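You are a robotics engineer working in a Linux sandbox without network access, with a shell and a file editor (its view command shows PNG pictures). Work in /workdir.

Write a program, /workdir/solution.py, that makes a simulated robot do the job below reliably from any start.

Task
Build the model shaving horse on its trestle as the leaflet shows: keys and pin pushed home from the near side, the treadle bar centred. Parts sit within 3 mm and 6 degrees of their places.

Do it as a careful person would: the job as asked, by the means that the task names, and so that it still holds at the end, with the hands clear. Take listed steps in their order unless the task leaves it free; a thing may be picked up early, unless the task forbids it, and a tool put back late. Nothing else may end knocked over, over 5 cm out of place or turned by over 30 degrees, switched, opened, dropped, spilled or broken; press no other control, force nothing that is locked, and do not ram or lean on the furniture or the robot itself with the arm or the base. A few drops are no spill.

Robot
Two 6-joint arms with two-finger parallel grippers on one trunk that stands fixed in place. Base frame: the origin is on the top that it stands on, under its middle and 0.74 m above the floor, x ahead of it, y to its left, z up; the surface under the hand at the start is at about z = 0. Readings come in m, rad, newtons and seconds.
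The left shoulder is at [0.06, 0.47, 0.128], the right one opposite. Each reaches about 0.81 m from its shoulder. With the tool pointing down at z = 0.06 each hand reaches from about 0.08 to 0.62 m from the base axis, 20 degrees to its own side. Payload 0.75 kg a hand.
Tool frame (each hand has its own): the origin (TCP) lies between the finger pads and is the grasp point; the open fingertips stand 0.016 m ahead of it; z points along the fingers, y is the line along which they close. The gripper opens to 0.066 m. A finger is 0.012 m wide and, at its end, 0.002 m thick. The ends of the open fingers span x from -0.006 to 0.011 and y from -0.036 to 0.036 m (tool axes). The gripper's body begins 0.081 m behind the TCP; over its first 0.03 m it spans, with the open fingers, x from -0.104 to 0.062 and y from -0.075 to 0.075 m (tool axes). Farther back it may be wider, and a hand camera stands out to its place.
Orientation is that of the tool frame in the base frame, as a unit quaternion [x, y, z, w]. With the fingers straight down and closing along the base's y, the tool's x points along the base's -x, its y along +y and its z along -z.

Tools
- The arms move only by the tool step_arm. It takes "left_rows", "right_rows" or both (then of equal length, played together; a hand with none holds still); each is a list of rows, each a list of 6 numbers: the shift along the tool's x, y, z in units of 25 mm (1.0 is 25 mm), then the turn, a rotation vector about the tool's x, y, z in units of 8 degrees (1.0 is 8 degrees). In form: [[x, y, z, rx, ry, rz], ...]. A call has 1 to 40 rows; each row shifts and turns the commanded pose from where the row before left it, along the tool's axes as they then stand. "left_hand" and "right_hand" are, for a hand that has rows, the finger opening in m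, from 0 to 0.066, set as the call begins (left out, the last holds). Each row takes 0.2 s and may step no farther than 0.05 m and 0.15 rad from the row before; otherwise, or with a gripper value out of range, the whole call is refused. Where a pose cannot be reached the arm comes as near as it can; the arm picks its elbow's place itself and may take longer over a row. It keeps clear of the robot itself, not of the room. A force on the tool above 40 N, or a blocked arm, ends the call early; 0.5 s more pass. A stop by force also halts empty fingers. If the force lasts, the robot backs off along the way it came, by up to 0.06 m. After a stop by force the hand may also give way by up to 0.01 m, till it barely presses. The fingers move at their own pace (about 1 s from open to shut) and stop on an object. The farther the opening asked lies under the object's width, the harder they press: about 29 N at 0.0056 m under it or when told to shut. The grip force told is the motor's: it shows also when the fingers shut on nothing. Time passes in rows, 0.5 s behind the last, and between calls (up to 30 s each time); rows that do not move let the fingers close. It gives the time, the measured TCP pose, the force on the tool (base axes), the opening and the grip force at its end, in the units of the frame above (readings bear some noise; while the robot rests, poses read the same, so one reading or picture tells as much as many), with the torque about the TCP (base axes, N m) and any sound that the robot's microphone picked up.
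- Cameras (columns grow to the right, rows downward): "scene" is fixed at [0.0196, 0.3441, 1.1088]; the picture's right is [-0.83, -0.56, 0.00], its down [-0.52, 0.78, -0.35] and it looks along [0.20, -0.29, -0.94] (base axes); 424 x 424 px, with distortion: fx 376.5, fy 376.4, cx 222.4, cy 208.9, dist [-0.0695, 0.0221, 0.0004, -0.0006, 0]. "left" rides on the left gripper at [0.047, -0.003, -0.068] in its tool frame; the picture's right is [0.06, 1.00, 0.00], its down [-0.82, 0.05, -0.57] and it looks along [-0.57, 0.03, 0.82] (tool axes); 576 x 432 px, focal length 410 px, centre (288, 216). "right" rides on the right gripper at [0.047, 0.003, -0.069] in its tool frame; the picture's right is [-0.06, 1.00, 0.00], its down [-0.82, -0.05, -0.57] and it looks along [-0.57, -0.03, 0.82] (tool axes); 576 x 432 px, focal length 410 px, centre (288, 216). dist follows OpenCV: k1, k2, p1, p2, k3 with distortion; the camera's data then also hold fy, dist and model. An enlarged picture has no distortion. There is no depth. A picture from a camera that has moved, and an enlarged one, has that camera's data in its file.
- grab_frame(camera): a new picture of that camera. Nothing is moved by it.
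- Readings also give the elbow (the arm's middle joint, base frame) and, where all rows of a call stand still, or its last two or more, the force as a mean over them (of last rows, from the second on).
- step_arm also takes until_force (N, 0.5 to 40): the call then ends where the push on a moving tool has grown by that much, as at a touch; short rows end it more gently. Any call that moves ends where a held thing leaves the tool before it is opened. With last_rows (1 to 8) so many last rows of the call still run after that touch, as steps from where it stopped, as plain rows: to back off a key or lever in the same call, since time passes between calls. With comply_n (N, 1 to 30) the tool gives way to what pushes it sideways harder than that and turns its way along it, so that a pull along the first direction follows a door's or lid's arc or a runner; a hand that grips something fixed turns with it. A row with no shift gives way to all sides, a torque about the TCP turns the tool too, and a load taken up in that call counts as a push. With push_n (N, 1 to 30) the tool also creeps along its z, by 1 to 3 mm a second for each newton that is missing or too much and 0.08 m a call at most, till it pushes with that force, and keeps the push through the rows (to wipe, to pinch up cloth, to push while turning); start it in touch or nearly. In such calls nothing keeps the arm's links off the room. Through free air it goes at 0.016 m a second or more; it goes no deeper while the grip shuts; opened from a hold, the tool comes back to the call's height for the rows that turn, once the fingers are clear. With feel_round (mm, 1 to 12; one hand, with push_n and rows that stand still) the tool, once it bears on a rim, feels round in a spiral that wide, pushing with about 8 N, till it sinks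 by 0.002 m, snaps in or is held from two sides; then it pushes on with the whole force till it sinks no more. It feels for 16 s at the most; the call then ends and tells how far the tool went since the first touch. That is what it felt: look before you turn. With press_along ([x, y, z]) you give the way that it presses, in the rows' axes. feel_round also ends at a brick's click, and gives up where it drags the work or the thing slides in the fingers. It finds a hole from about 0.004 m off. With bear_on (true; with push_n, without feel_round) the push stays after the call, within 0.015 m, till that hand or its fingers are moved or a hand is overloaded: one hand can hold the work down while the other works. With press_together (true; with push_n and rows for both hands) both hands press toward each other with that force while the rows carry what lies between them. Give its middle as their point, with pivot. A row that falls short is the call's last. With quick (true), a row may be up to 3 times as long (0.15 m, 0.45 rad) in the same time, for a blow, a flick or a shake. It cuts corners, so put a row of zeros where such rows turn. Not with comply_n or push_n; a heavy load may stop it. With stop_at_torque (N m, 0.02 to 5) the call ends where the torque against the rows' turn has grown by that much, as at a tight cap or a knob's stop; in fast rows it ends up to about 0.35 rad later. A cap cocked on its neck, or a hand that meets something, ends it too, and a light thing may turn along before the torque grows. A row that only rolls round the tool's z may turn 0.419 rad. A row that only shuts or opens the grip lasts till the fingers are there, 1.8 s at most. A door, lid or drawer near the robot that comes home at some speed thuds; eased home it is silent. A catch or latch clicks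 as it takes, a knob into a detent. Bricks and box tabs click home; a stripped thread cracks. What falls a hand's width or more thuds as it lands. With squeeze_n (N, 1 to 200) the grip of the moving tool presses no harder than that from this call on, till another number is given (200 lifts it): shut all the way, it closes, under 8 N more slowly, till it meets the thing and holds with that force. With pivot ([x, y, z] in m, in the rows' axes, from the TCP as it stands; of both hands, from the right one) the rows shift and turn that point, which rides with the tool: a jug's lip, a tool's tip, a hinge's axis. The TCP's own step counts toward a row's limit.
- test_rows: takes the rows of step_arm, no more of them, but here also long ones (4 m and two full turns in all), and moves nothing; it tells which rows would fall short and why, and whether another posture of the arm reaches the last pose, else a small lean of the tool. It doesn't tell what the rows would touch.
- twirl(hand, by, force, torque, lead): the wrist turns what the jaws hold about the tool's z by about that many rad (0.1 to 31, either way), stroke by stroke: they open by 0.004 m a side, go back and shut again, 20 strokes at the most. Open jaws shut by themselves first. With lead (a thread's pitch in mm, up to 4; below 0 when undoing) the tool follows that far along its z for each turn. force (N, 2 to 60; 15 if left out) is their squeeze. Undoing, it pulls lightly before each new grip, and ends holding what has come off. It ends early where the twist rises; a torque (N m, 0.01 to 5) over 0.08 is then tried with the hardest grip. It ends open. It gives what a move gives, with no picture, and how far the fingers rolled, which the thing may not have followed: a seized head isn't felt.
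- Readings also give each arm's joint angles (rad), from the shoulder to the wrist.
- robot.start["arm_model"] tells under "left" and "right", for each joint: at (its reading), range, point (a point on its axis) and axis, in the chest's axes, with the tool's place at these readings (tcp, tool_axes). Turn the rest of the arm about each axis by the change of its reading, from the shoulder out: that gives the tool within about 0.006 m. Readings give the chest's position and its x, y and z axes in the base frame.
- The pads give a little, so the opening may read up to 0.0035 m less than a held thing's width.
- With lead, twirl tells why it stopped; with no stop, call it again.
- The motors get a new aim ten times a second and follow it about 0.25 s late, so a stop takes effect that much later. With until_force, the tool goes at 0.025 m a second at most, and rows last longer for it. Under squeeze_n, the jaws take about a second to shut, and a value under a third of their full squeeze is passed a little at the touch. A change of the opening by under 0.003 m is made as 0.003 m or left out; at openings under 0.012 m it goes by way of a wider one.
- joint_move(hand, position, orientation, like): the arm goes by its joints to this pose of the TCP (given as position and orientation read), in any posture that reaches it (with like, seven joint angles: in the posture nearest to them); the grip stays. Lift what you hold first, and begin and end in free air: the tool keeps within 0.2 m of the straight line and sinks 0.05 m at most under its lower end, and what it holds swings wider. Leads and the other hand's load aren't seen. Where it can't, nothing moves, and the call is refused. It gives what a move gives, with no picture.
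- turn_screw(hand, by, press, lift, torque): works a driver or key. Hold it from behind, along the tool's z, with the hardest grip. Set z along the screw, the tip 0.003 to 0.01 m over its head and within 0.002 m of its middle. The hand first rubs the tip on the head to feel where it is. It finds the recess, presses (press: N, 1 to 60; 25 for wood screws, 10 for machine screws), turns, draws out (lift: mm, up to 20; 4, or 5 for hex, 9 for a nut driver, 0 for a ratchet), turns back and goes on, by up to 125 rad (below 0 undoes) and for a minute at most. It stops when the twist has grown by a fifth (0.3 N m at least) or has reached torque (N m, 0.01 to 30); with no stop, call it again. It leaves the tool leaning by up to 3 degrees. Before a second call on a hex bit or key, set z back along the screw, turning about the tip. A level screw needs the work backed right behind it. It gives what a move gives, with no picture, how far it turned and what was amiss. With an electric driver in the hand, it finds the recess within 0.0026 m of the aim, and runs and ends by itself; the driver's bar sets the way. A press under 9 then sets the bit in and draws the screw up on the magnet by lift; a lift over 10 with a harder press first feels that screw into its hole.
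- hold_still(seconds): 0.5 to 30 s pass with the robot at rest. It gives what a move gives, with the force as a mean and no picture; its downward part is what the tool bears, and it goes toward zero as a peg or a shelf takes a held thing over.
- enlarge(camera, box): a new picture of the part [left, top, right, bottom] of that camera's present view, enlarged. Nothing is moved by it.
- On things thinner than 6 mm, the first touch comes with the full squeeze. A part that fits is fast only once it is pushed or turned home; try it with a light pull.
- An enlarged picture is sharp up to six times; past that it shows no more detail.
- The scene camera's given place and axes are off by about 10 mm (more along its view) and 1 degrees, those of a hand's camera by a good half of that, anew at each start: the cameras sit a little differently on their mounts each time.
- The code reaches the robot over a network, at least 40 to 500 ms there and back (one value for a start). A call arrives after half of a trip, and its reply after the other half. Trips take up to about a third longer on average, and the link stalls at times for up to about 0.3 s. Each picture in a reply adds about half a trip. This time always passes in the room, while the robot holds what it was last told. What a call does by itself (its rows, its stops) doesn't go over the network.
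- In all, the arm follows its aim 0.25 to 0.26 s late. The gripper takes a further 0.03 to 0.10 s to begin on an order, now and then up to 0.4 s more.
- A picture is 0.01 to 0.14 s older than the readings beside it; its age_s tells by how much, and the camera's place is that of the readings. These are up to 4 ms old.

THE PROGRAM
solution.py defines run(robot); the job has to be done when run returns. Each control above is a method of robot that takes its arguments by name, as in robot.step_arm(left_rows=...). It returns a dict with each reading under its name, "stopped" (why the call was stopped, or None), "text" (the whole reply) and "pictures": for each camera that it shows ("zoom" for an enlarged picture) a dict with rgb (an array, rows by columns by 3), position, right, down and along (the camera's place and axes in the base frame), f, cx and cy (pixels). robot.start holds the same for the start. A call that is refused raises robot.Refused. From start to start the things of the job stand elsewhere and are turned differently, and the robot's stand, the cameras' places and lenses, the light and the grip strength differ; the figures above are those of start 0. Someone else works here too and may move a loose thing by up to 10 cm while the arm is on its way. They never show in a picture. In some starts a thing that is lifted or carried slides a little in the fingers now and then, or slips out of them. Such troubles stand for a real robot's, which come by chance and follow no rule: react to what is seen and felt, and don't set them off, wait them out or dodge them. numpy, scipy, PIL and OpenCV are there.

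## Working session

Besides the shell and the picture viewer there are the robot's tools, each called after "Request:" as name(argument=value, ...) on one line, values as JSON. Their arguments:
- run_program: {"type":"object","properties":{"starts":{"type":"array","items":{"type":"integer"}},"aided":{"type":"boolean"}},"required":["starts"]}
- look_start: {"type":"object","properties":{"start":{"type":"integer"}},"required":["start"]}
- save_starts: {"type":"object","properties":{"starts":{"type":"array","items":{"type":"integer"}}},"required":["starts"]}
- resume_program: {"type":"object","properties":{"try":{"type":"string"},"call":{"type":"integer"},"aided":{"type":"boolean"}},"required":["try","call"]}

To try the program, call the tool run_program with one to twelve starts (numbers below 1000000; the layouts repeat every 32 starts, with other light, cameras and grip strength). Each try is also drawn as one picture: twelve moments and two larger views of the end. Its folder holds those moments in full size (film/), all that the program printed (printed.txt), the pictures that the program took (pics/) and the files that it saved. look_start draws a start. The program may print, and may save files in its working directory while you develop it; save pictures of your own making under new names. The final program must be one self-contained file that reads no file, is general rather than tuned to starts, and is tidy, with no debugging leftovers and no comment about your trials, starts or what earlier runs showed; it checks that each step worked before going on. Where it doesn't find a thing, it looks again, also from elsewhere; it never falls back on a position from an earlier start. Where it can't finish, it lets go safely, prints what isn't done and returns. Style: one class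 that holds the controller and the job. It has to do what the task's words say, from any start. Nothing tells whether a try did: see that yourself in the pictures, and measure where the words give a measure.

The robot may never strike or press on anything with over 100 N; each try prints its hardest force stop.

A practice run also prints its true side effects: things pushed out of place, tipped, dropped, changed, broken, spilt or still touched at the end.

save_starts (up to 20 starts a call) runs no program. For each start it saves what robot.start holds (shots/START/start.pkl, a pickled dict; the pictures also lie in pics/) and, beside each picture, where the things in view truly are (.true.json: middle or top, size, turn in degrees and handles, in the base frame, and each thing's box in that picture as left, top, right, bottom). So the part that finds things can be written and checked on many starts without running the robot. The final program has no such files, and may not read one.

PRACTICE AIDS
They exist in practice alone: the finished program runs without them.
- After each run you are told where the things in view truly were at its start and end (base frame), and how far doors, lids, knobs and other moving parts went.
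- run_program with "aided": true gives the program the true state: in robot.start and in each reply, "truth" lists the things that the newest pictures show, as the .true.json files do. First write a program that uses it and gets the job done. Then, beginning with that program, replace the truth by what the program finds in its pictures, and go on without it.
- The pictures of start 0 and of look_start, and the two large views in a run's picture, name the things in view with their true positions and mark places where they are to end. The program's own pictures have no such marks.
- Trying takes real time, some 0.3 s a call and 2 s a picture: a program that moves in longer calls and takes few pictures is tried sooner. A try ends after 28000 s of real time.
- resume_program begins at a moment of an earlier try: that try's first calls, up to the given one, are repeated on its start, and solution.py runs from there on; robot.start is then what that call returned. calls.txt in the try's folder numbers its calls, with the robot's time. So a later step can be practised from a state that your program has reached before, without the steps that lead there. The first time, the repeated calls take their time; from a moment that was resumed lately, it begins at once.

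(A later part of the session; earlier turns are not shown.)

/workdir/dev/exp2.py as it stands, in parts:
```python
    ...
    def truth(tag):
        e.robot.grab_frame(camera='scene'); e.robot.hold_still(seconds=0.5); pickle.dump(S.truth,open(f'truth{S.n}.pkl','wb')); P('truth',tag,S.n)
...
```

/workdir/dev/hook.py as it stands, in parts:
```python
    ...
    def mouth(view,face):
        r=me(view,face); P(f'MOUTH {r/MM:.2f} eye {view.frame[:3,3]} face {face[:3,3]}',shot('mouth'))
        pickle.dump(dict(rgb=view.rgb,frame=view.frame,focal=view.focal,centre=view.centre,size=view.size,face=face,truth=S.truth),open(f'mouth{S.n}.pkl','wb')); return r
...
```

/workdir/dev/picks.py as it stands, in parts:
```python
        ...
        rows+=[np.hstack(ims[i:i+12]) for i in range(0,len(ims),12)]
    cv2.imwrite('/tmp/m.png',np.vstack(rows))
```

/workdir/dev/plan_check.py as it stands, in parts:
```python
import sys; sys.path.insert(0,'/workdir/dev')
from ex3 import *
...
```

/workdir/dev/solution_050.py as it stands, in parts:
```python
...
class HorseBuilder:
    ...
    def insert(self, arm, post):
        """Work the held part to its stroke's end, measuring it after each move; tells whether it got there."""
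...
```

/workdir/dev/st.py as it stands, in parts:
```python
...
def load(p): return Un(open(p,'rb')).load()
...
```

```bash
cd /workdir && cat dev/hook.py; cat lg; grep -n "def mouth_excess" -A32 src/*.py
```

```text
"""Dev harness: logs, saves overlays and checkpoints around the real solution code."""
import sys,os,io,glob,time,pickle,traceback
import numpy as np
def error(s,t,truth,G):
    d=truth['things'] if isinstance(truth,dict) else truth
    T=[x for x in d if x['name']=='model trestle']
    if not T: return None
    a=np.radians(T[0]['yaw']); R=np.array([[np.cos(a),np.sin(a),0],[-np.sin(a),np.cos(a),0],[0,0,1]]); c=np.array(T[0]['centre'])*[1,1,0]
    est=G['place'](G['inverse'](s.trestle.frame)@t.frame,t.kind.model.middle)
    if abs((G['yaw_of'](s.trestle.frame)-a+np.pi)%(2*np.pi)-np.pi)>1.5: R=R*np.array([[-1],[-1],[1]])
    e=min((est-R@(np.array(x['centre'])-c) for x in d if t.kind.name.split()[-1] in x['name']),key=np.linalg.norm,default=None)
    return None if e is None else e*1000
def versus(s,t,truth,G):
    e=error(s,t,truth,G); return '' if e is None else f' ERR {e}'
def install(G,opts):
    B=G['HorseBuilder']; cv2=G['cv2']; MM=.001; DEG=np.pi/180
    np.set_printoptions(precision=1,suppress=True,linewidth=200)
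    S=type('S',(),dict(n=opts.get('n0',0),t0=time.time(),depth=0,log=None,truth=[],k=0,last=None,views=0))
    def P(*a):
        if S.log is None: S.log=open('log.txt','w')
        print(f'[{S.n} {time.time()-S.t0:.0f}s]'+' '*S.depth,*a,file=S.log); S.log.flush()
    class Spy:
        def __init__(s,r): s._r=r; s.start=r.start; s.Refused=r.Refused
        def __getattr__(s,n):
            def f(**k):
                if time.time()-S.t0>opts.get('tmax',2400) or os.path.exists('/tmp/kill'): raise KeyboardInterrupt
                try: r=getattr(s._r,n)(**k); S.n+=1
                except s.Refused as e: S.n+=1; P('REFUSED',n,str(e)[:200]); raise
                if r.get('truth'): S.truth=r['truth']
                if r.get('stopped'): P('STOP',r['stopped'])
                for l in r.get('text','').split('\n'):
                    if any(w in l for w in('reach','leant','sound','heard','microphone')): P('TEXT',l[:220])
                return r
            return f
    def overlay(view,items,others=()):
        im=view.rgb.copy()
        for i,(m,f) in enumerate(items):
            e=G['visible_edges'](view,m,f,[x for j,x in enumerate(items) if j!=i]+list(others),pitch=3)
            q=np.round(e.pixels).astype(int); im[q[:,1],q[:,0]]=(0,255,255) if i==len(items)-1 else (255,0,255)
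        return im
    bf=G['best_fit']
    def best_fit(views,bodies,others=(),*a,**k):
        r=bf(views,bodies,others,*a,**k); S.last=r; S.args=(views,bodies,others); return r
    G['best_fit']=best_fit
    def shot(name):
        r=S.last; views,bodies,others=S.args; os.makedirs('ov',exist_ok=True); S.k+=1
        ims=[overlay(G['changed'](v,frame=G['moved'](v.frame,*v.freedoms)),[(b.model,v.creep@f if b.held else f) for b,f in zip(bodies,r.frames)],others) for v in views]
        h=max(i.shape[0] for i in ims); ims=[np.pad(i,((0,h-i.shape[0]),(0,0),(0,0))) for i in ims]
        cv2.imwrite(f'ov/{S.k:03d}_{name}.jpg',np.concatenate(ims,1)[...,::-1],[1,92]); return f'#{S.k}'
    me=G['mouth_excess']
    def mouth(view,face):
        r=me(view,face); P(f'MOUTH {r/MM:.2f} eye {view.frame[:3,3]} face {face[:3,3]}',shot('mouth'))
        pickle.dump(dict(rgb=view.rgb,frame=view.frame,focal=view.focal,centre=view.centre,size=view.size,face=face,truth=S.truth),open(f'mouth{S.n}.pkl','wb')); return r
    G['mouth_excess']=mouth
    ft=G['fit']
    def fit(views,bodies,others=(),*a,**k):
        r=ft(views,bodies,others,*a,**k); S.lastfit=(r,(views,bodies,others)); return r
    G['fit']=fit
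    def fshot(s,t,vs):
        o=s.solids([t]); b=[G['body'](t.kind.model,t.frame,G['freedom'](t.frame[:3,3],1e-5,1e-5))]; r=ft(vs,b,o,spread=0.9)
        S.last=r; S.args=(vs,b,o); return shot('dep')+f' sh {r.share:.2f} hits {r.hits[:,0].round()}'
    def mshot(s,r,p,t,vs):
        if t.state!='held' and r: return None
        S.last,S.args=S.lastfit; L=S.last
        return f'{shot("all")} sh {L.share:.2f}/{L.shares[-1]:.2f} hits {L.hits[:,-1].round()}{L.hits[:,:-1].sum(1).round()} arm {tw(p[vs[0].arm.name][0],s.tool(vs[0].arm))}'+(f' grip {tw(p[vs[0].arm.name][1],vs[0].arm.grip)} creep {np.linalg.norm(G["twist_between"](vs[0].tool,S.args[0][-1].creep@vs[0].tool)[:3])/MM:.1f}' if vs[0].arm.load else '')
    def tw(a,b): t=G['twist_between'](a,b); return f'{t[:3]/MM}{t[3:]/DEG}'
    def brief(x):
        if hasattr(x,'drawn'): return x.name[0].upper()
        if hasattr(x,'state'): return f'{x.kind.name}:{x.state}'+('' if x.frame is None else f'@{x.frame[:3,3]*100}')
        if isinstance(x,(int,float,str,np.floating)): return f'{x:.4g}' if not isinstance(x,str) else x
        return ''
    def wrap(name,after=None,enter=False):
        f=getattr(B,name)
        def g(self,*a,**k):
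            if enter: P('>',name,*[b for b in map(brief,a) if b])
            pre={x.name:(self.tool(x),getattr(x,'grip',None)) for x in self.arms}
            S.depth+=enter; t=time.time()
            try: r=f(self,*a,**k)
            finally: S.depth-=enter
            m=after(self,r,pre,*a) if after else ''
            if m is not None: P('<' if enter else '-',name,r if isinstance(r,(bool,np.bool_)) else '',m,f'({time.time()-t:.0f}s)' if time.time()-t>6 else '')
            return r
        setattr(B,name,g)
    for n in('explore','search','inspect','pick','put_down','insert','release','review','back_out'): wrap(n,enter=True)
    wrap('clear_off',lambda s,r,p,a,t:f'{brief(a)} by {(t-p[a.name][0][:3,3])/MM} left {(t-s.tool(a)[:3,3])/MM} turned {tw(p[a.name][0],s.tool(a))}')
    wrap('check',lambda s,r,p,t,*a:f'{brief(t)} depth {t.depth/MM:.1f}')
    for n in('pinch','examine','drag'): wrap(n,enter=True)
    wrap('plan_drag',lambda s,r,p,t:f'{brief(r.arm)} cost {r.cost:.1f} shift {r.shift*100} at {(t.frame@r.tool)[:3,3]*100} z {(t.frame@r.tool)[:3,2]}')
    wrap('find_trestle',lambda s,r,p:f'{shot("tre")} sh {S.last.share:.2f} {s.trestle.frame[:2,3]*100} {G["yaw_of"](s.trestle.frame)/DEG:.1f}')
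    wrap('squeeze',lambda s,r,p,a:f'gap {a.gap/MM:.1f}')
    wrap('find_depth',lambda s,r,p,t,vs:f'{fshot(s,t,vs)} depth {t.depth/MM:.1f}')
    wrap('find',lambda s,r,p,t,*v:brief(t)); wrap('well_held',lambda s,r,p,a,*x:None if r and G['gap_between'](G['inverse'](a.grip),a.planned)[0]<.003 else tw(a.planned,G['inverse'](a.grip)))
    wrap('travel',lambda s,r,p,a,*x:None if r else brief(a))
    wrap('watch',lambda s,r,p,a,*x:None if r else brief(a))
    wrap('look_on',lambda s,r,p,a,t,f,ps:'NONE' if r is None else f'eyes '+' '.join(str(((G["tool_at"](s.other(a).chain,q)@s.other(a).mount)[:3,3]-f)*100) for q in r.stands))
    wrap('learn_arms',lambda s,r,p,*a:f'{s.trestle.frame[:2,3]*100} {G["yaw_of"](s.trestle.frame)/DEG:.1f}')
    wrap('find_walls',lambda s,r,p,*a:f'{s.walls*100}')
    wrap('locate',lambda s,r,p,t,v,f:f'{shot("loc")} sh {r.share:.2f} there {r.there} m {r.merit:.0f} d {tw(f,r.frames[0])} arm {tw(v.tool,G["moved"](v.tool,*r.view.freedoms))}')
    wrap('fit_grip',lambda s,r,p,a,v,*x:None if r[1]<0.1 and S.last.share>.5 else f'sh {S.last.share:.2f} gain {r[1]:.2f} gap {a.gap*1000:.1f} {tw(a.grip,r[0])}'+shot("grip"))
    wrap('measure',mshot)
    wrap('glide',lambda s,r,p,a,t,*x:f'{brief(a)} by {(t[:3,3]-p[a.name][0][:3,3])/MM} left {tw(s.tool(a),t)}')
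    wrap('wiggle',lambda s,r,p,a,t,*x:f'{brief(a)} r {x[1]/MM:.1f} left {tw(s.tool(a),t)}')
    wrap('approach',lambda s,r,p,a,t,*x:f'{brief(a)} left {tw(s.tool(a),t)}')
    def prog(s,r,p,t):
        w=s.on_way(t.stroke,r[0]); K=s.trestle.frame[:3,:3].T
        return f'depth {r[0]/MM:.1f} off {K@(G["place"](t.frame,t.kind.tip)-G["place"](w,t.kind.tip))/MM} ang {K@G["twist_between"](w,t.frame)[3:]/DEG}{versus(s,t,S.truth,G)}'
    wrap('progress',prog)
    def plan(s,r,p,t,*a):
        if not np.isfinite(r.cost): return brief(t)+' NONE'
        T=t.frame@r.grip.tools[0]
        return f'{brief(t)} {brief(r.arm)} cost {r.cost:.1f} at {r.grip.tools[0][:3,3]/MM} z {T[:3,2]} w {r.grip.widths[0]/MM:.0f} '+(f'side {r.stroke.side} end {r.stroke.end/MM:.0f}' if r.stroke else 'relay')
    wrap('plan',plan); wrap('plan_onward',plan)
    fo=B.follow; S.moves=[]; num=os.getcwd().split('start')[-1]; num=int(num) if num.isdigit() else 0; S.rng=np.random.default_rng(num); S.drops=opts.get('ndrop',3)*(num in opts.get('drop',()))
    def follow(self,arm,postures,*a,**k):
        j0=arm.joints
        if arm.load and sys._getframe(1).f_code.co_name=='travel' and S.drops and S.rng.random()<opts.get('pdrop',0.12):
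            S.drops-=1; n=S.rng.integers(1,len(postures)+1); fo(self,arm,postures[:n],None,0)
            P('FORCED DROP',arm.load.kind.name,(self.tool(arm)@arm.grip)[:3,3]*100); fo(self,arm,[],0.066,3); fo(self,arm,[],0.0,8); return False
        r=fo(self,arm,postures,*a,**k)
        S.moves.append(dict(n=S.n,arm=arm.name,by=sys._getframe(1).f_code.co_name,j0=j0,j=arm.joints,aim=arm.aim,way=arm.way,cmd=arm.aim-self.lag(arm,arm.aim),slack=arm.slack,load=arm.load.kind.name if arm.load else '',depth=getattr(arm.load,'depth',0),stop=not r,path=np.array(postures)[-6:]))
        return r
    B.follow=follow
    sw=getattr(B,'swing',None)
    def swing(self,thing):
        r=sw(self,thing); who=sys._getframe(1).f_code.co_name
        if thing.kind.name!='treadle bar' or r==0: return r
        fake=(num in opts.get('swing_late',()) and not (self.parts[-1] and self.parts[-1].state=='built')) or (num in opts.get('swing_now',()) and who!='check' and not getattr(S,'swung',0))
        if who=='check' and thing.depth<3*MM: S.swung=1
        if who!='tool_for': P(f'SWING {who} {r/MM:.1f}',fake*'fake')
        return r-8*MM*fake
    if sw: B.swing=swing
    kinds={k.name:k for k in G['KIT']}
    class Pk(pickle.Pickler):
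        def persistent_id(s,o):
            if isinstance(o,G['Record']) and hasattr(o,'rests'): return o.name
    class Un(pickle.Unpickler):
        def persistent_load(s,n): return kinds[n]
    def dump(name):
        f=getattr(B,name)
        def g(self,*a):
            strip=lambda x: G['changed'](x,tone=None) if hasattr(x,'tone') else [strip(y) for y in x] if isinstance(x,list) else x
            os.makedirs('cor',exist_ok=True)
            Pk(open(f'cor/{S.n:04d}_{name}.pkl','wb')).dump(({k:v for k,v in vars(self).items() if k!='robot'},[strip(x) for x in a],S.truth))
            return f(self,*a)
        setattr(B,name,g)
    if opts.get('cor'): dump('measure'); dump('locate')
    fl=B.find_leaflet
    def find_leaflet(self,views):
        self.robot.hold_still(seconds=0.5); d={k:v for k,v in vars(self).items() if k!='robot'}
        Pk(open('views.pkl','wb')).dump((d,[G['changed'](v,tone=None) for v in views],S.truth)); return fl(self,views)
    B.find_leaflet=find_leaflet
    adv=B.advance
    def advance(self,number):
        step=G['LEAFLET_STEPS'][number-1]
        S.n0=S.n; self.robot.hold_still(seconds=0.5)
        if S.truth: pickle.dump(S.truth,open(f'truth{S.n}.pkl','wb'))
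        Pk(open(f'state{S.n}.pkl','wb')).dump({k:v for k,v in vars(self).items() if k!='robot'}); P('=== checkpoint',S.n,step.kind.name)
        if os.path.exists('/tmp/stop') or number>opts.get('upto',99) or sum(t.failures for t in self.things)>opts.get('fails',5): raise KeyboardInterrupt
        return adv(self,number)
    B.advance=advance
    def run(robot):
        spy=Spy(robot); os.environ['OMP_NUM_THREADS']='1'; cv2.setNumThreads(1)
        try:
            if opts.get('state'):
                e=B.__new__(B); vars(e).update(Un(open(opts['state'],'rb')).load()); e.robot=spy
                pics=Un(open(os.path.dirname(opts['state'])+'/start.pkl','rb')).load(); spy.start=pics
                pickle.dump(pics,open('start.pkl','wb'))
                B.explore=lambda s:True
                for t in e.things: t.pinches=getattr(t,'pinches',0); t.not_at=getattr(t,'not_at',[]); t.relays=getattr(t,'relays',0)
                for a in e.arms: a.troubles=getattr(a,'troubles',[])
                if 'built' in vars(e):
                    old=vars(e).pop('built'); e.trestle.state='built'; e.parts=old+[None]*(13-len(old))
                    for t in old[1:]: t.stroke=G['Record'](side=1,home=0,end=0.0); t.depth=0.0
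                for t,st in zip(e.parts[1:],G['LEAFLET_STEPS']):
                    if t is not None and getattr(t,'stroke',None): t.stroke.step=st
            else:
                pickle.dump(robot.start,open('start.pkl','wb')); e=B(spy)
            if 'main' in opts: opts['main'](e,P,S)
            else: e.run()
        except KeyboardInterrupt: P('stopped')
        except Exception: P(traceback.format_exc()); print('CRASH')
        P('END'); pickle.dump(S.moves,open('moves.pkl','wb'))
    G['run']=run; G['Un']=Un; S.G=G
#!/bin/bash
# lg run from to [pattern]
awk -v a=$2 -v b=$3 '{n=substr($1,2)+0; if(n>=a&&n<=b)print}' /workdir/runs/$1*/log.txt | grep -E "${4:-.}" | sed -E 's/^\[([0-9]+) [0-9]+s\] */\1 /; s/ True//; s/ +/ /g; s/\[ /[/g; s/ \]/]/g; s/- //; s/progress //; s/measure/A/; s/hits //' | cut -c1-${W:-130}
src/c_vision.py:106:def mouth_excess(view, face):
src/c_vision.py-107-    """By how much, in width and height together, a key hole's mouth in the middle of a face is larger than the hole."""
src/c_vision.py-108-    excess = 0.0
src/c_vision.py-109-    for across, along, size in ((X, Z, KEY_HOLE[0]), (Z, X, KEY_HOLE[1])):
src/c_vision.py-110-        steps = np.arange(-size / 2 - 2.6, size / 2 + 2.6, 0.1)
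src/c_vision.py-111-        points = (steps[:, None, None] * across + np.linspace(-3, 3, 40)[:, None] * along) * MM
src/c_vision.py-112-        profile = lookup(view.tone, project(view, place(face, points))[0]).mean(1)
src/c_vision.py-113-        slope = length(profile[4:] - profile[:-4], axis=1)
src/c_vision.py-114-        edges = steps[3:-3][(slope[1:-1] > 0.25) & (slope[1:-1] >= np.maximum(slope[:-2], slope[2:]))]
src/c_vision.py-115-        excess += edges.max(initial=size / 2) - edges.min(initial=-size / 2) - size
src/c_vision.py-116-    return excess * MM
src/c_vision.py-117-
src/c_vision.py-118-
src/c_vision.py-119-def freedom(centre, shift, angle, axes=np.eye(3)):
src/c_vision.py-120-    """A way in which poses may be off: spreads of shifts along, and of turns about, axes through a centre.
src/c_vision.py-121-
src/c_vision.py-122-    Its amounts, counted in those spreads, are how far they are taken to be off.
src/c_vision.py-123-    """
src/c_vision.py-124-    return Record(centre=np.array(centre), basis=block_diag(axes * shift, axes * angle), amounts=np.zeros(6))
src/c_vision.py-125-
src/c_vision.py-126-
src/c_vision.py-127-def moved(frame, *freedoms):
src/c_vision.py-128-    for each in reversed(freedoms):
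src/c_vision.py-129-        twist = each.basis @ each.amounts
src/c_vision.py-130-        frame = pose(each.centre + twist[:3], turn(twist[3:])) @ shifted(frame, -each.centre)
src/c_vision.py-131-    return frame
src/c_vision.py-132-
src/c_vision.py-133-
src/c_vision.py-134-def freedoms_of(items):
src/c_vision.py-135-    return list({id(each): each for item in items for each in item.freedoms}.values())
src/c_vision.py-136-
src/c_vision.py-137-
src/c_vision.py-138-def set_amounts(freedoms, amounts):
```

```bash
cd /workdir && cat > dev/levers.py <<'E'
import sys,glob,pickle,re,os,numpy as np
for d in sorted(glob.glob('/workdir/runs/05[12]_*')):
    ts=sorted(glob.glob(d+'/truth*.pkl'),key=lambda f:int(re.findall(r'truth(\d+)',f)[0]))
    out=[]
    for f in ts:
        t=pickle.load(open(f,'rb')); t=t['things'] if isinstance(t,dict) else t
        L=[x for x in t if 'lever' in x['name']]; T=[x for x in t if x['name']=='model trestle']
        if L: out.append((int(re.findall(r'truth(\d+)',f)[0]),L[0]['yaw'],round(L[0]['centre'][2]*1000),T[0]['yaw'] if T else None))
    m=[l.strip()[:40] for l in open(d+'/log.txt') if 'MOUTH' in l] if os.path.exists(d+'/log.txt') else []
    print(os.path.basename(d),out[:1],out[-1:],[re.findall(r'\[(\d+) .*MOUTH (\S+)',x)[0] for x in m])
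E
python3 dev/levers.py; python3 -c "
import pickle
t=pickle.load(open('runs/052_start376/truth1222.pkl','rb')); t=t['things'] if isinstance(t,dict) else t
for x in t: print(x)"
```

```text
051_start323 [(96, -90.0, 105, -84.0)] [(1279, -84.0, 116, -84.0)] [('102', '0.00'), ('170', '3.70'), ('545', '3.20')]
051_start324 [(97, -58.0, 105, -99.0)] [(1387, -99.0, 116, -99.0)] [('105', '3.90'), ('166', '0.20'), ('205', '4.00'), ('582', '3.60')]
051_start331 [] [] []
051_start334 [(95, -93.0, 105, -87.0)] [(1506, -86.0, 116, -87.0)] [('103', '0.00'), ('170', '3.90'), ('579', '1.70'), ('613', '3.70'), ('649', '3.30')]
051_start336 [] [] []
051_start338 [(96, -108.0, 105, -88.0)] [(1186, -88.0, 116, -88.0)] [('104', '0.00'), ('171', '3.30'), ('538', '3.50')]
051_start341 [(95, -87.0, 105, -100.0)] [(1180, -100.0, 116, -100.0)] [('104', '2.40'), ('168', '0.10'), ('527', '2.70')]
051_start344 [(94, -90.0, 105, -93.0)] [(2412, -93.0, 116, -93.0)] [('102', '3.20'), ('169', '0.00'), ('580', '0.00')]
051_start346 [(95, -90.0, 105, 81.0)] [(1327, 81.0, 116, 81.0)] [('103', '3.40'), ('137', '0.00'), ('206', '0.10'), ('530', '3.90')]
051_start348 [(96, -118.0, 105, -89.0)] [(1375, -89.0, 116, -89.0)] [('104', '2.70'), ('172', '0.00'), ('671', '3.70')]
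051_start350 [(145, -83.0, 105, -88.0)] [(1624, -88.0, 116, -88.0)] [('198', '3.80'), ('359', '3.80'), ('737', '3.80')]
051_start351 [(97, -83.0, 105, 79.0)] [(1475, 78.0, 116, 79.0)] [('105', '0.00'), ('142', '4.00'), ('203', '2.80'), ('526', '3.90'), ('559', '2.40')]
052_start352 [(95, -88.0, 105, -94.0)] [(1391, -94.0, 116, -94.0)] [('103', '3.80'), ('165', '0.10'), ('571', '3.90')]
052_start353 [(96, -84.0, 105, -94.0)] [(1535, -95.0, 116, -95.0)] [('102', '0.00'), ('164', '0.00'), ('547', '3.70')]
052_start354 [(96, -81.0, 105, -90.0)] [(1198, 90.0, 116, -90.0)] [('104', '0.10'), ('164', '2.70'), ('540', '1.50')]
052_start367 [(94, -92.0, 105, -89.0)] [(956, -89.0, 116, -89.0)] [('102', '3.80'), ('162', '3.80'), ('525', '4.00')]
052_start370 [(96, -108.0, 105, -88.0)] [(1450, -88.0, 116, -88.0)] [('103', '0.20'), ('167', '3.40'), ('557', '3.70')]
052_start376 [(142, -90.0, 105, -93.0)] [(1222, 88.0, 116, -93.0)] [('148', '2.70'), ('230', '0.10'), ('598', '1.20')]
052_start378 [(96, -90.0, 105, 81.0)] [(1182, 81.0, 116, 81.0)] [('104', '3.30'), ('138', '3.40'), ('204', '0.00'), ('533', '3.90')]
052_start381 [(143, -90.0, 105, -96.0)] [(1499, 84.0, 116, -96.0)] [('149', '3.70'), ('210', '2.70'), ('624', '1.70')]
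052_start383 [(96, -83.0, 105, 79.0)] [(2017, 78.0, 116, 78.0)] [('104', '0.00'), ('141', '3.80'), ('208', '3.70'), ('592', '3.90'), ('625', '0.00')]
052_start408 [(92, -90.0, 105, -93.0)] [(2288, 87.0, 116, -93.0)] [('100', '3.70'), ('160', '0.10'), ('547', '1.50'), ('575', '1.40')]
{'name': 'model trestle', 'centre': [0.29, 0.052, 0.064], 'size': [0.41, 0.13, 0.128], 'yaw': -93.0, 'tilt': 0, 'foot_top_z': [0.0, 0.128]}
{'name': 'cherry riser', 'centre': [0.295, 0.147, 0.136], 'size': [0.03, 0.042, 0.09], 'yaw': -93.0, 'tilt': 0, 'foot_top_z': [0.091, 0.181]}
{'name': 'cherry riser', 'centre': [0.298, 0.207, 0.136], 'size': [0.03, 0.042, 0.09], 'yaw': -93.0, 'tilt': 1, 'foot_top_z': [0.091, 0.182]}
{'name': 'slotted bridge', 'centre': [0.294, 0.122, 0.147], 'size': [0.22, 0.044, 0.02], 'yaw': -92.0, 'tilt': 1, 'foot_top_z': [0.135, 0.159]}
{'name': 'maple lever', 'centre': [0.292, 0.087, 0.116], 'size': [0.026, 0.014, 0.195], 'yaw': 88.0, 'tilt': 1, 'foot_top_z': [0.018, 0.213]}
{'name': 'walnut horse head', 'centre': [0.292, 0.074, 0.178], 'size': [0.066, 0.048, 0.022], 'yaw': -92.0, 'tilt': 1, 'foot_top_z': [0.167, 0.19]}
{'name': 'brass pivot pin', 'centre': [0.289, 0.087, 0.146], 'size': [0.014, 0.014, 0.073], 'yaw': -92.0, 'tilt': 90, 'foot_top_z': [0.136, 0.156]}
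{'name': 'walnut treadle bar', 'centre': [0.291, 0.087, 0.044], 'size': [0.009, 0.009, 0.12], 'yaw': -94.0, 'tilt': 91, 'foot_top_z': [0.037, 0.051]}
{'name': 'tapered walnut key', 'centre': [0.294, 0.147, 0.162], 'size': [0.008, 0.056, 0.015], 'yaw': -92.0, 'tilt': 5, 'foot_top_z': [0.152, 0.172]}
{'name': 'tapered walnut key', 'centre': [0.227, -0.319, 0.005], 'size': [0.008, 0.056, 0.015], 'yaw': 19.0, 'tilt': 5, 'foot_top_z': [-0.005, 0.015]}
{'name': 'tapered walnut key', 'centre': [0.294, 0.207, 0.163], 'size': [0.008, 0.056, 0.015], 'yaw': -92.0, 'tilt': 5, 'foot_top_z': [0.153, 0.173]}
{'name': 'cherry seat board', 'centre': [0.085, -0.248, 0.007], 'size': [0.058, 0.092, 0.014], 'yaw': 21.0, 'tilt': 0, 'foot_top_z': [0.0, 0.014]}
{'name': 'green leather seat pad', 'centre': [0.152, 0.102, 0.008], 'size': [0.054, 0.084, 0.015], 'yaw': -42.0, 'tilt': 0, 'foot_top_z': [0.0, 0.015]}
{'name': 'slotted block', 'centre': [0.341, 0.397, 0.012], 'size': [0.18, 0.07, 0.024], 'yaw': -90.0, 'tilt': 0, 'foot_top_z': [0.0, 0.024]}
{'name': 'pin rest', 'centre': [0.222, -0.279, 0.007], 'size': [0.2, 0.04, 0.015], 'yaw': -75.0, 'tilt': 0, 'foot_top_z': [0.0, 0.015]}
{'name': 'leaflet', 'centre': [0.534, -0.243, 0.133], 'size': [0.42, 0.193, 0.265], 'yaw': -87.0, 'tilt': 0, 'foot_top_z': [0.0, 0.265]}
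```

```bash
cd /workdir && W=220 ./lg 052_start376 980 1070 | head -60; echo; W=200 ./lg 052_start408 900 2500 'plan|drag|pick|find |check' | head -90
```

```text
983 glide R by [-1.2 -28.6 28.] left [0.6 -0.1 -2.6][-0.2 0.3 0.3] 
983 < release 
985 find_depth #153 sh 0.78 [151. 241.] depth 0.1 
985 depth 0.1 off [-0.2 0. -0.] ang [-0.4 0.2 -0.6] ERR [-0. -0.8 0.1] 
985 check head:built@[29.7 7.3 16.7] depth 0.1 
986 === checkpoint 986 key
986 > inspect key:loose@[23.3 -32. 0.5]
991 locate #154 sh 0.87 there m 50 d [-0.2 0.1 0.1][0. -0. -0.2] arm [0.2 -0.1 -1.9][-0.2 0.1 0.] 
991 locate #155 sh 0.82 there False m 28 d [-3. -0.7 -0.][0. -0. 0.2] arm [3. 0.7 0.9][0.2 -0.8 -0.2] 
991 < inspect (6s)
991 plan key:loose@[23.3 -32. 0.5] NONE 
991 > drag key:loose@[23.3 -32. 0.5]
991 plan_drag L cost inf shift [0. 0. 0.] at [23.9 -32. 2.6] z [-0.2 0.2 -1.] 
991 < drag False 
1001 find_trestle #156 sh 0.78 [29.7 5.1] -92.3 (9s)
1002 === checkpoint 1002 key
1002 > search key:lost@[23.3 -32. 0.5]
1008 find key:loose@[23.3 -32.1 0.5] 
1008 < search (10s)
1008 > inspect key:loose@[23.3 -32.1 0.5]
1011 locate #157 sh 0.85 there m 47 d [-0.3 0.2 0.1][-0. -0. 0.8] arm [0.3 -0.2 -2.2][-0.2 0.2 -0.1] 
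1011 locate #158 sh 0.83 there m 28 d [-2.9 -0.8 -0.][-0. -0. 1.8] arm [2.9 0.8 0.9][0.3 -0.7 -0.3] 
1011 < inspect 
1011 plan key:loose@[23.3 -32.1 0.5] NONE 
1011 > drag key:loose@[23.3 -32.1 0.5]
1011 plan_drag L cost inf shift [0. 0. 0.] at [23.3 -30.8 2.4] z [-0.4 0. -0.9] (10s)
1011 < drag False (10s)
1021 find_trestle #159 sh 0.78 [29.7 5.1] -92.2 (11s)
1022 === checkpoint 1022 key
1022 > search key:lost@[23.3 -32.1 0.5]
1028 find key:loose@[23.3 -32. 0.5] 
1028 < search (8s)
1028 > inspect key:loose@[23.3 -32. 0.5]
1031 locate #160 sh 0.86 there m 47 d [-0.2 -0.2 0.1][0.1 -0. 0.7] arm [0.2 0.2 -1.9][-0.3 0.2 -0.1] 
1031 locate #161 sh 0.81 there False m 27 d [-2.9 -1. -0.][-0. -0. 1.4] arm [2.9 1. 0.9][0.3 -0.7 -0.3] 
1031 < inspect 
1031 plan key:loose@[23.3 -32. 0.5] NONE 
1031 > drag key:loose@[23.3 -32. 0.5]
1031 plan_drag L cost inf shift [0. 0. 0.] at [24. -32.2 2.5] z [-0.5 -0.6 -0.7] 
1031 < drag False 
1041 find_trestle #162 sh 0.78 [29.7 5.1] -92.2 (10s)
1042 === checkpoint 1042 key
1042 > search key:lost@[23.3 -32. 0.5]
1048 find key:loose@[23.3 -32. 0.5] 
1048 < search (7s)
1048 > inspect key:loose@[23.3 -32. 0.5]
1051 locate #163 sh 0.86 there m 47 d [-0.3 -0.2 0.1][0.1 -0. 0.9] arm [0.3 0.2 -2.2][-0.3 0.2 -0.1] 
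1051 locate #164 sh 0.81 there False m 27 d [-3. -0.6 -0.][-0. -0. 1.7] arm [3. 0.6 1.][0.2 -0.7 -0.3] 
1051 < inspect 
1051 plan key:loose@[23.3 -32.1 0.5] NONE 
1051 > drag key:loose@[23.3 -32.1 0.5]
1051 plan_drag L cost inf shift [0. 0. 0.] at [24. -33.2 2.7] z [-0.2 -0.1 -1.] 
1051 < drag False 
1061 find_trestle #165 sh 0.78 [29.7 5.1] -92.2 (8s)
1062 === checkpoint 1062 key
1062 > search key:lost@[23.3 -32.1 0.5]
1068 find key:loose@[23.3 -32. 0.5] 
1068 < search (8s)
1068 > inspect key:loose@[23.3 -32. 0.5]

908 < pick (10s)
953 check head:built@[29.7 7.4 16.7] depth 0.3 
954 === checkpoint 954 key
959 plan key:loose@[23.4 -32. 0.5] NONE 
959 > drag key:loose@[23.4 -32. 0.5]
959 plan_drag L cost inf shift [0. 0. 0.] at [23.7 -31.8 2.5] z [-0.3 -0.2 -0.9] 
959 < drag False 
970 === checkpoint 970 key
976 find key:loose@[23.3 -32. 0.5] 
979 plan key:loose@[23.3 -32. 0.5] NONE 
979 > drag key:loose@[23.3 -32. 0.5]
979 plan_drag L cost inf shift [0. 0. 0.] at [24.4 -33.1 2.7] z [-0.5 0.2 -0.9] (6s)
979 < drag False (6s)
990 === checkpoint 990 key
996 find key:loose@[23.3 -32. 0.5] 
999 plan key:loose@[23.3 -32. 0.5] NONE 
999 > drag key:loose@[23.3 -32. 0.5]
999 plan_drag L cost inf shift [0. 0. 0.] at [24.3 -33.7 2.8] z [-0.3 -0.1 -0.9] 
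999 < drag False 
1010 === checkpoint 1010 key
1016 find key:loose@[23.3 -32. 0.5] 
1019 plan key:loose@[23.3 -32. 0.5] NONE (6s)
1019 > drag key:loose@[23.3 -32. 0.5]
1019 plan_drag L cost inf shift [0. 0. 0.] at [24.1 -33.5 2.7] z [-0.1 -0.1 -1.] (9s)
1019 < drag False (9s)
1030 === checkpoint 1030 key
1036 find key:loose@[23.4 -32. 0.5] 
1039 plan key:loose@[23.3 -32. 0.5] NONE 
1039 > drag key:loose@[23.3 -32. 0.5]
1039 plan_drag L cost inf shift [0. 0. 0.] at [22.6 -29.9 2.2] z [0.3 -0.3 -0.9] 
1039 < drag False 
1050 === checkpoint 1050 key
1056 find key:loose@[23.4 -32. 0.5] 
1059 plan key:loose@[23.4 -32. 0.5] NONE 
1059 > drag key:loose@[23.4 -32. 0.5]
1059 plan_drag L cost inf shift [0. 0. 0.] at [23.6 -33.1 2.7] z [0.1 -0.1 -1.] 
1059 < drag False 
1070 === checkpoint 1070 key
1076 find key:loose@[23.4 -32. 0.5] 
1079 plan key:loose@[23.3 -32. 0.5] NONE 
1079 > drag key:loose@[23.3 -32. 0.5]
1079 plan_drag L cost inf shift [0. 0. 0.] at [22.9 -30.8 2.3] z [0. -0. -1.] 
1079 < drag False 
1090 === checkpoint 1090 key
1096 find key:loose@[23.3 -32. 0.5] 
1099 plan key:loose@[23.3 -32. 0.5] NONE 
1099 > drag key:loose@[23.3 -32. 0.5]
1099 plan_drag L cost inf shift [0. 0. 0.] at [23.8 -33.5 2.9] z [-0.2 -0.3 -0.9] 
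1099 < drag False 
1110 === checkpoint 1110 key
1116 find key:loose@[23.2 -32.1 1.6] 
1122 plan key:loose@[23.1 -32.1 1.6] R cost 16.8 at [0. -26. 13.] z [-0. -0.1 -1.] w 8 relay 
1122 > drag key:loose@[23.1 -32.1 1.6]
1122 plan_drag R cost 4.4 shift [7. 12.1 0.] at [23.2 -32.9 3.7] z [0. -0. -1.] (23s)
1138 < drag (43s)
1139 === checkpoint 1139 key
1146 find False key:loose 
1195 find False key:loose 
1242 find False key:loose (9s)
1289 find key:loose@[34.9 -25.1 0.5] 
1293 === checkpoint 1293 key
1299 find key:loose@[34.9 -25. 0.5] 
1303 === checkpoint 1303 key
1309 find False key:loose 
1360 find False key:loose 
1407 find False key:loose 
1454 find False key:loose 
1502 find False key:loose 
1503 === checkpoint 1503 key
1552 find False key:loose 
1600 find False key:loose 
1601 === checkpoint 1601 key
1649 find False key:loose 
1696 find False key:loose (13s)
1697 === checkpoint 1697 key
1746 find False key:loose 
1795 find key:loose@[34.8 -25. 0.5] (8s)
1799 === checkpoint 1799 key
1805 find False key:loose 
1855 find False key:loose 
1903 find False key:loose 
1951 find False key:loose 
1997 find False key:loose 
1998 === checkpoint 1998 key
2045 find False key:loose 
2093 find False key:loose 
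2094 === checkpoint 2094 key
2142 find False key:loose 
2191 find False key:loose (6s)
2192 === checkpoint 2192 key
```

```bash
cd /workdir && cat > dev/mouths.py <<'E'
import sys,glob,pickle,re,os,numpy as np,cv2
sys.path.insert(0,'/workdir/dev')
G={}; exec(open('/workdir/dev/solution_050.py').read(),G)
ims=[]
for a in sys.argv[1:]:
    d=pickle.load(open('/workdir/runs/%s/mouth%s.pkl'%tuple(a.split(':')),'rb'))
    v=G['Record'](frame=d['frame'],focal=d['focal'],centre=d['centre'],size=d['size'])
    xs=np.linspace(-12,12,288); zs=np.linspace(14,-14,336)
    P=(xs[None,:,None]*G['X']+zs[:,None,None]*G['Z'])*.001
    px=G['project'](v,G['place'](d['face'],P.reshape(-1,3)))[0].reshape(336,288,2).astype(np.float32)
    im=cv2.remap(d['rgb'][...,::-1].copy(),px[...,0],px[...,1],1)
    for x in(-4.3,4.3): cv2.line(im,(int(144+x*12),0),(int(144+x*12),12),(0,255,255))
    for z in(-6,6): cv2.line(im,(0,int(168+z*12)),(12,int(168+z*12)),(0,255,255))
    cv2.putText(im,a,(3,330),0,.5,(0,255,255)); ims.append(im)
while len(ims)%6: ims.append(ims[0]*0)
cv2.imwrite('/tmp/m.png',np.vstack([np.hstack(ims[i:i+6]) for i in range(0,len(ims),6)]))
E
python3 dev/mouths.py 052_start354:540 052_start376:598 052_start381:624 052_start408:547 052_start408:575 051_start334:579 051_start334:613 051_start341:527 051_start344:580 052_start383:625 052_start352:571 051_start351:559; grep -n "def tone_of\|tone" src/c_vision.py | head -20; sed -n 60,104p src/c_vision.py
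```

```text
17:    return Record(rgb=rgb, tone=cv2.GaussianBlur(np.sqrt(rgb.astype(np.float32) + 8), (0, 0), 0.7), **lens_of(picture),
84:    right, down = (cv2.Sobel(view.tone, -1, *order, scale=0.25) for order in ((1, 0), (0, 1)))
97:    profile = sum(lookup(view.tone, line + side * along) for side in (-1, 0, 1)) / 3
112:        profile = lookup(view.tone, project(view, place(face, points))[0]).mean(1)
    density = length(np.cross(model.tangents, sight), axis=1) / np.sum(sight ** 2, 1)
    index = np.flatnonzero((outline | (facing.all(1) & model.sharp))
                           & (model.rank < density * view.focal * model.spacing / pitch))
    points = place(frame, model.points[index])
    pixels, depth = project(view, points)
    keep = in_picture(view, pixels) & (depth > 0.03)
    for other, other_frame in [(model, frame), *others, *view.blockers]:
        keep[keep] = thickness(other, other_frame, eye, points[keep]) < 0.3 * MM
    if view.balls:
        keep[keep] = in_sight(eye, points[keep], *view.balls)
    index, points, pixels = index[keep], points[keep], pixels[keep]
    along = unit(project(view, points + model.tangents[index] @ frame[:3, :3].T * 0.1 * MM)[0] - pixels)
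    weight, lines = np.where(outline[index], 1.0, 0.5), model.lines[index]
    shared = np.bincount(lines)[lines] * (EDGE_BIAS[0] ** 2 + (EDGE_BIAS[1] * view.focal / depth[keep]) ** 2)
    return Record(points=points, pixels=pixels, across=np.c_[-along[:, 1], along[:, 0]],
                  weight=weight, say=weight / (1 + shared * pitch / 8))


def edge_strength(slope):
    return 1 - 1 / (1 + (np.maximum(slope - 0.12, 0) / 0.35) ** 2)


def edge_maps(view):
    """For each of eight bearings, how near each pixel is to a picture edge that runs across it, from 0 to 255."""
    right, down = (cv2.Sobel(view.tone, -1, *order, scale=0.25) for order in ((1, 0), (0, 1)))
    xx, xy, yy = (cv2.GaussianBlur(np.einsum('ijk,ijk->ij', *pair), (0, 0), 1)
                  for pair in ((right, right), (right, down), (down, down)))
    strength, doubled = edge_strength(np.sqrt(xx + yy)), np.arctan2(2 * xy, xx - yy)
    layers = [255 * strength * np.exp(5 * np.cos(doubled - k * np.pi / 4) - 5) for k in range(8)]
    return np.uint8([cv2.GaussianBlur(cv2.dilate(layer, np.ones((3, 3))), (0, 0), 1.5) for layer in layers])


def edge_peaks(view, edges, reach, count=4):
    """Offsets and strengths of the strongest picture edges across each sample."""
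    steps = np.arange(-reach - 2, reach + 3)
    line = edges.pixels[:, None] + edges.across[:, None] * steps[:, None]
    along = edges.across[:, None, ::-1] * [1.5, -1.5]
    profile = sum(lookup(view.tone, line + side * along) for side in (-1, 0, 1)) / 3
    slope = length(profile[:, 2:] - profile[:, :-2], axis=2)
    before, here, after = slope[:, :-2], slope[:, 1:-1], slope[:, 2:]
    strength = np.where((here >= before) & (here > after), here, 0)
    offset = steps[2:-2] + np.clip(0.5 * (before - after) / np.minimum(before - 2 * here + after, -1e-6), -0.5, 0.5)
    best = np.argsort(-strength, 1)[:, :count]
    return np.take_along_axis(offset, best, 1), edge_strength(np.take_along_axis(strength, best, 1))
```

View /tmp/m.png

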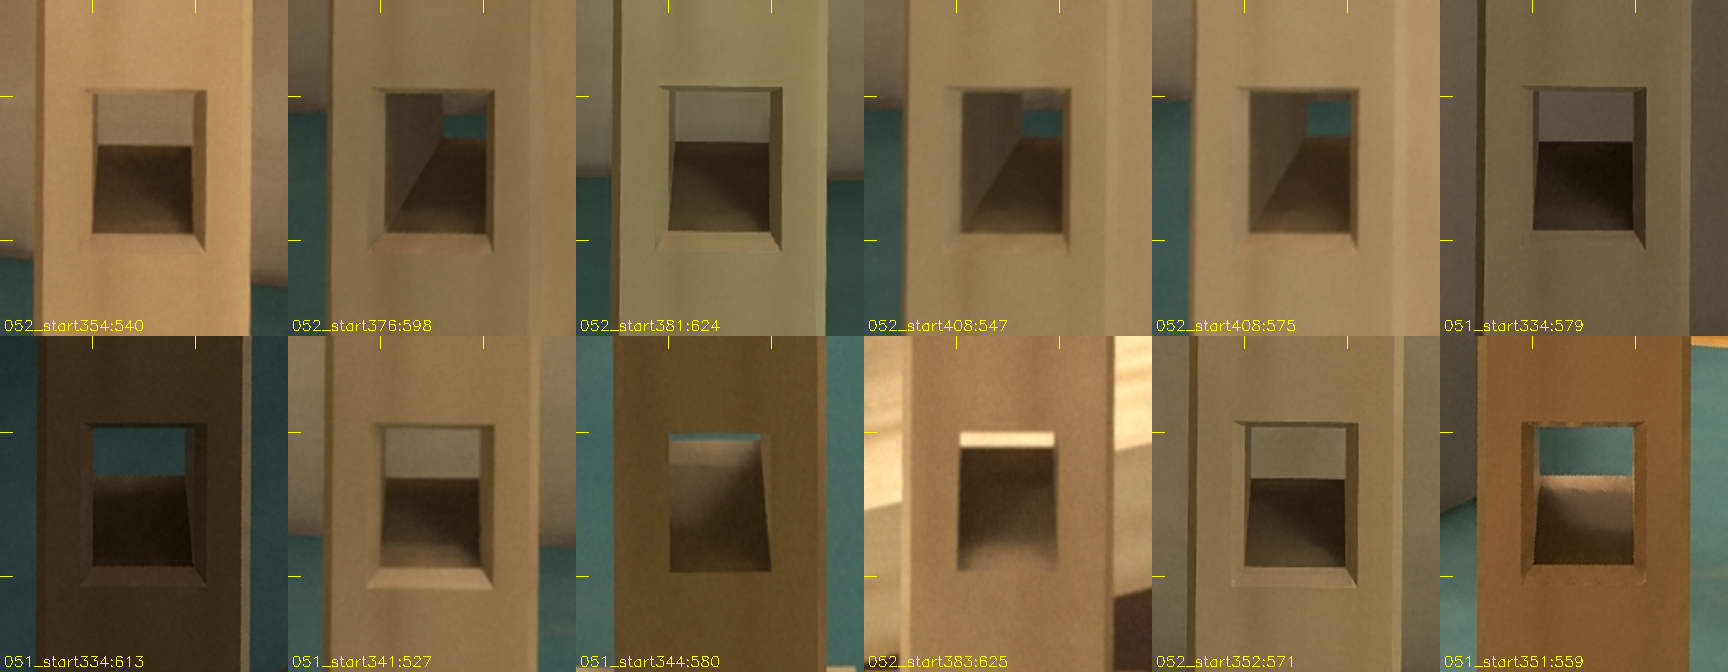

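```bash
cd /workdir && cat > dev/mouthall.py <<'E'
import sys,glob,pickle,re,os,numpy as np,cv2
G={}; exec(open('/workdir/dev/solution_050.py').read(),G)
out=[]
for f in sorted(glob.glob('/workdir/runs/*/mouth*.pkl')):
    d=pickle.load(open(f,'rb'))
    v=G['Record'](frame=d['frame'],focal=d['focal'],centre=d['centre'],size=d['size'],tone=cv2.GaussianBlur(np.sqrt(d['rgb'].astype(np.float32) + 8), (0, 0), 0.7))
    out.append((G['mouth_excess'](v,d['face'])*1000,f.split('/')[-2]+':'+re.findall(r'mouth(\d+)',f)[0]))
x=np.array([o[0] for o in out]); print(len(x)); h,e=np.histogram(x,np.arange(-.55,5,.2))
for a,b in zip(e,h): print(f'{a+.1:.2f}',b,end=' | ')
print(); print(' '.join(f'{n}={v:.1f}' for v,n in sorted(out) if .25<v<1.95))
E
timeout 300 python3 dev/mouthall.py
```

```text
327
-0.45 0 | -0.25 0 | -0.05 62 | 0.15 39 | 0.35 8 | 0.55 1 | 0.75 2 | 0.95 2 | 1.15 2 | 1.35 2 | 1.55 3 | 1.75 4 | 1.95 3 | 2.15 0 | 2.35 8 | 2.55 13 | 2.75 30 | 2.95 5 | 3.15 9 | 3.35 19 | 3.55 19 | 3.75 54 | 3.95 34 | 4.15 6 | 4.35 0 | 4.55 0 | 4.75 0 | 
039_start211:161=0.3 049_start281:200=0.3 039_start205:732=0.3 042_start230:102=0.3 049_start319:289=0.3 039_start223:138=0.4 037_start152:155=0.4 049_start410655:143=0.4 049_start335877:591=0.6 038_start178:242=0.7 038_start179:167=0.7 039_start211:199=0.9 038_start164:130=1.0 039_start205:664=1.1 052_start376:598=1.2 044_start241:170=1.3 052_start408:575=1.4 038_start190:534=1.5 052_start354:540=1.5 052_start408:547=1.5 044_start247:545=1.7 051_start334:579=1.7 052_start381:624=1.7 047_start249:169=1.7 034_start98:164=1.9 039_start193:555=1.9 038_start164:198=1.9
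```

```bash
cd /workdir && python3 dev/mouths.py 039_start205:732 049_start319:289 039_start223:138 037_start152:155 049_start410655:143 049_start335877:591 038_start178:242 038_start179:167 039_start211:199 038_start164:130 039_start205:664 044_start241:170 038_start190:534 044_start247:545 047_start249:169 034_start98:164 039_start193:555 038_start164:198
```

```text
(no output)
```

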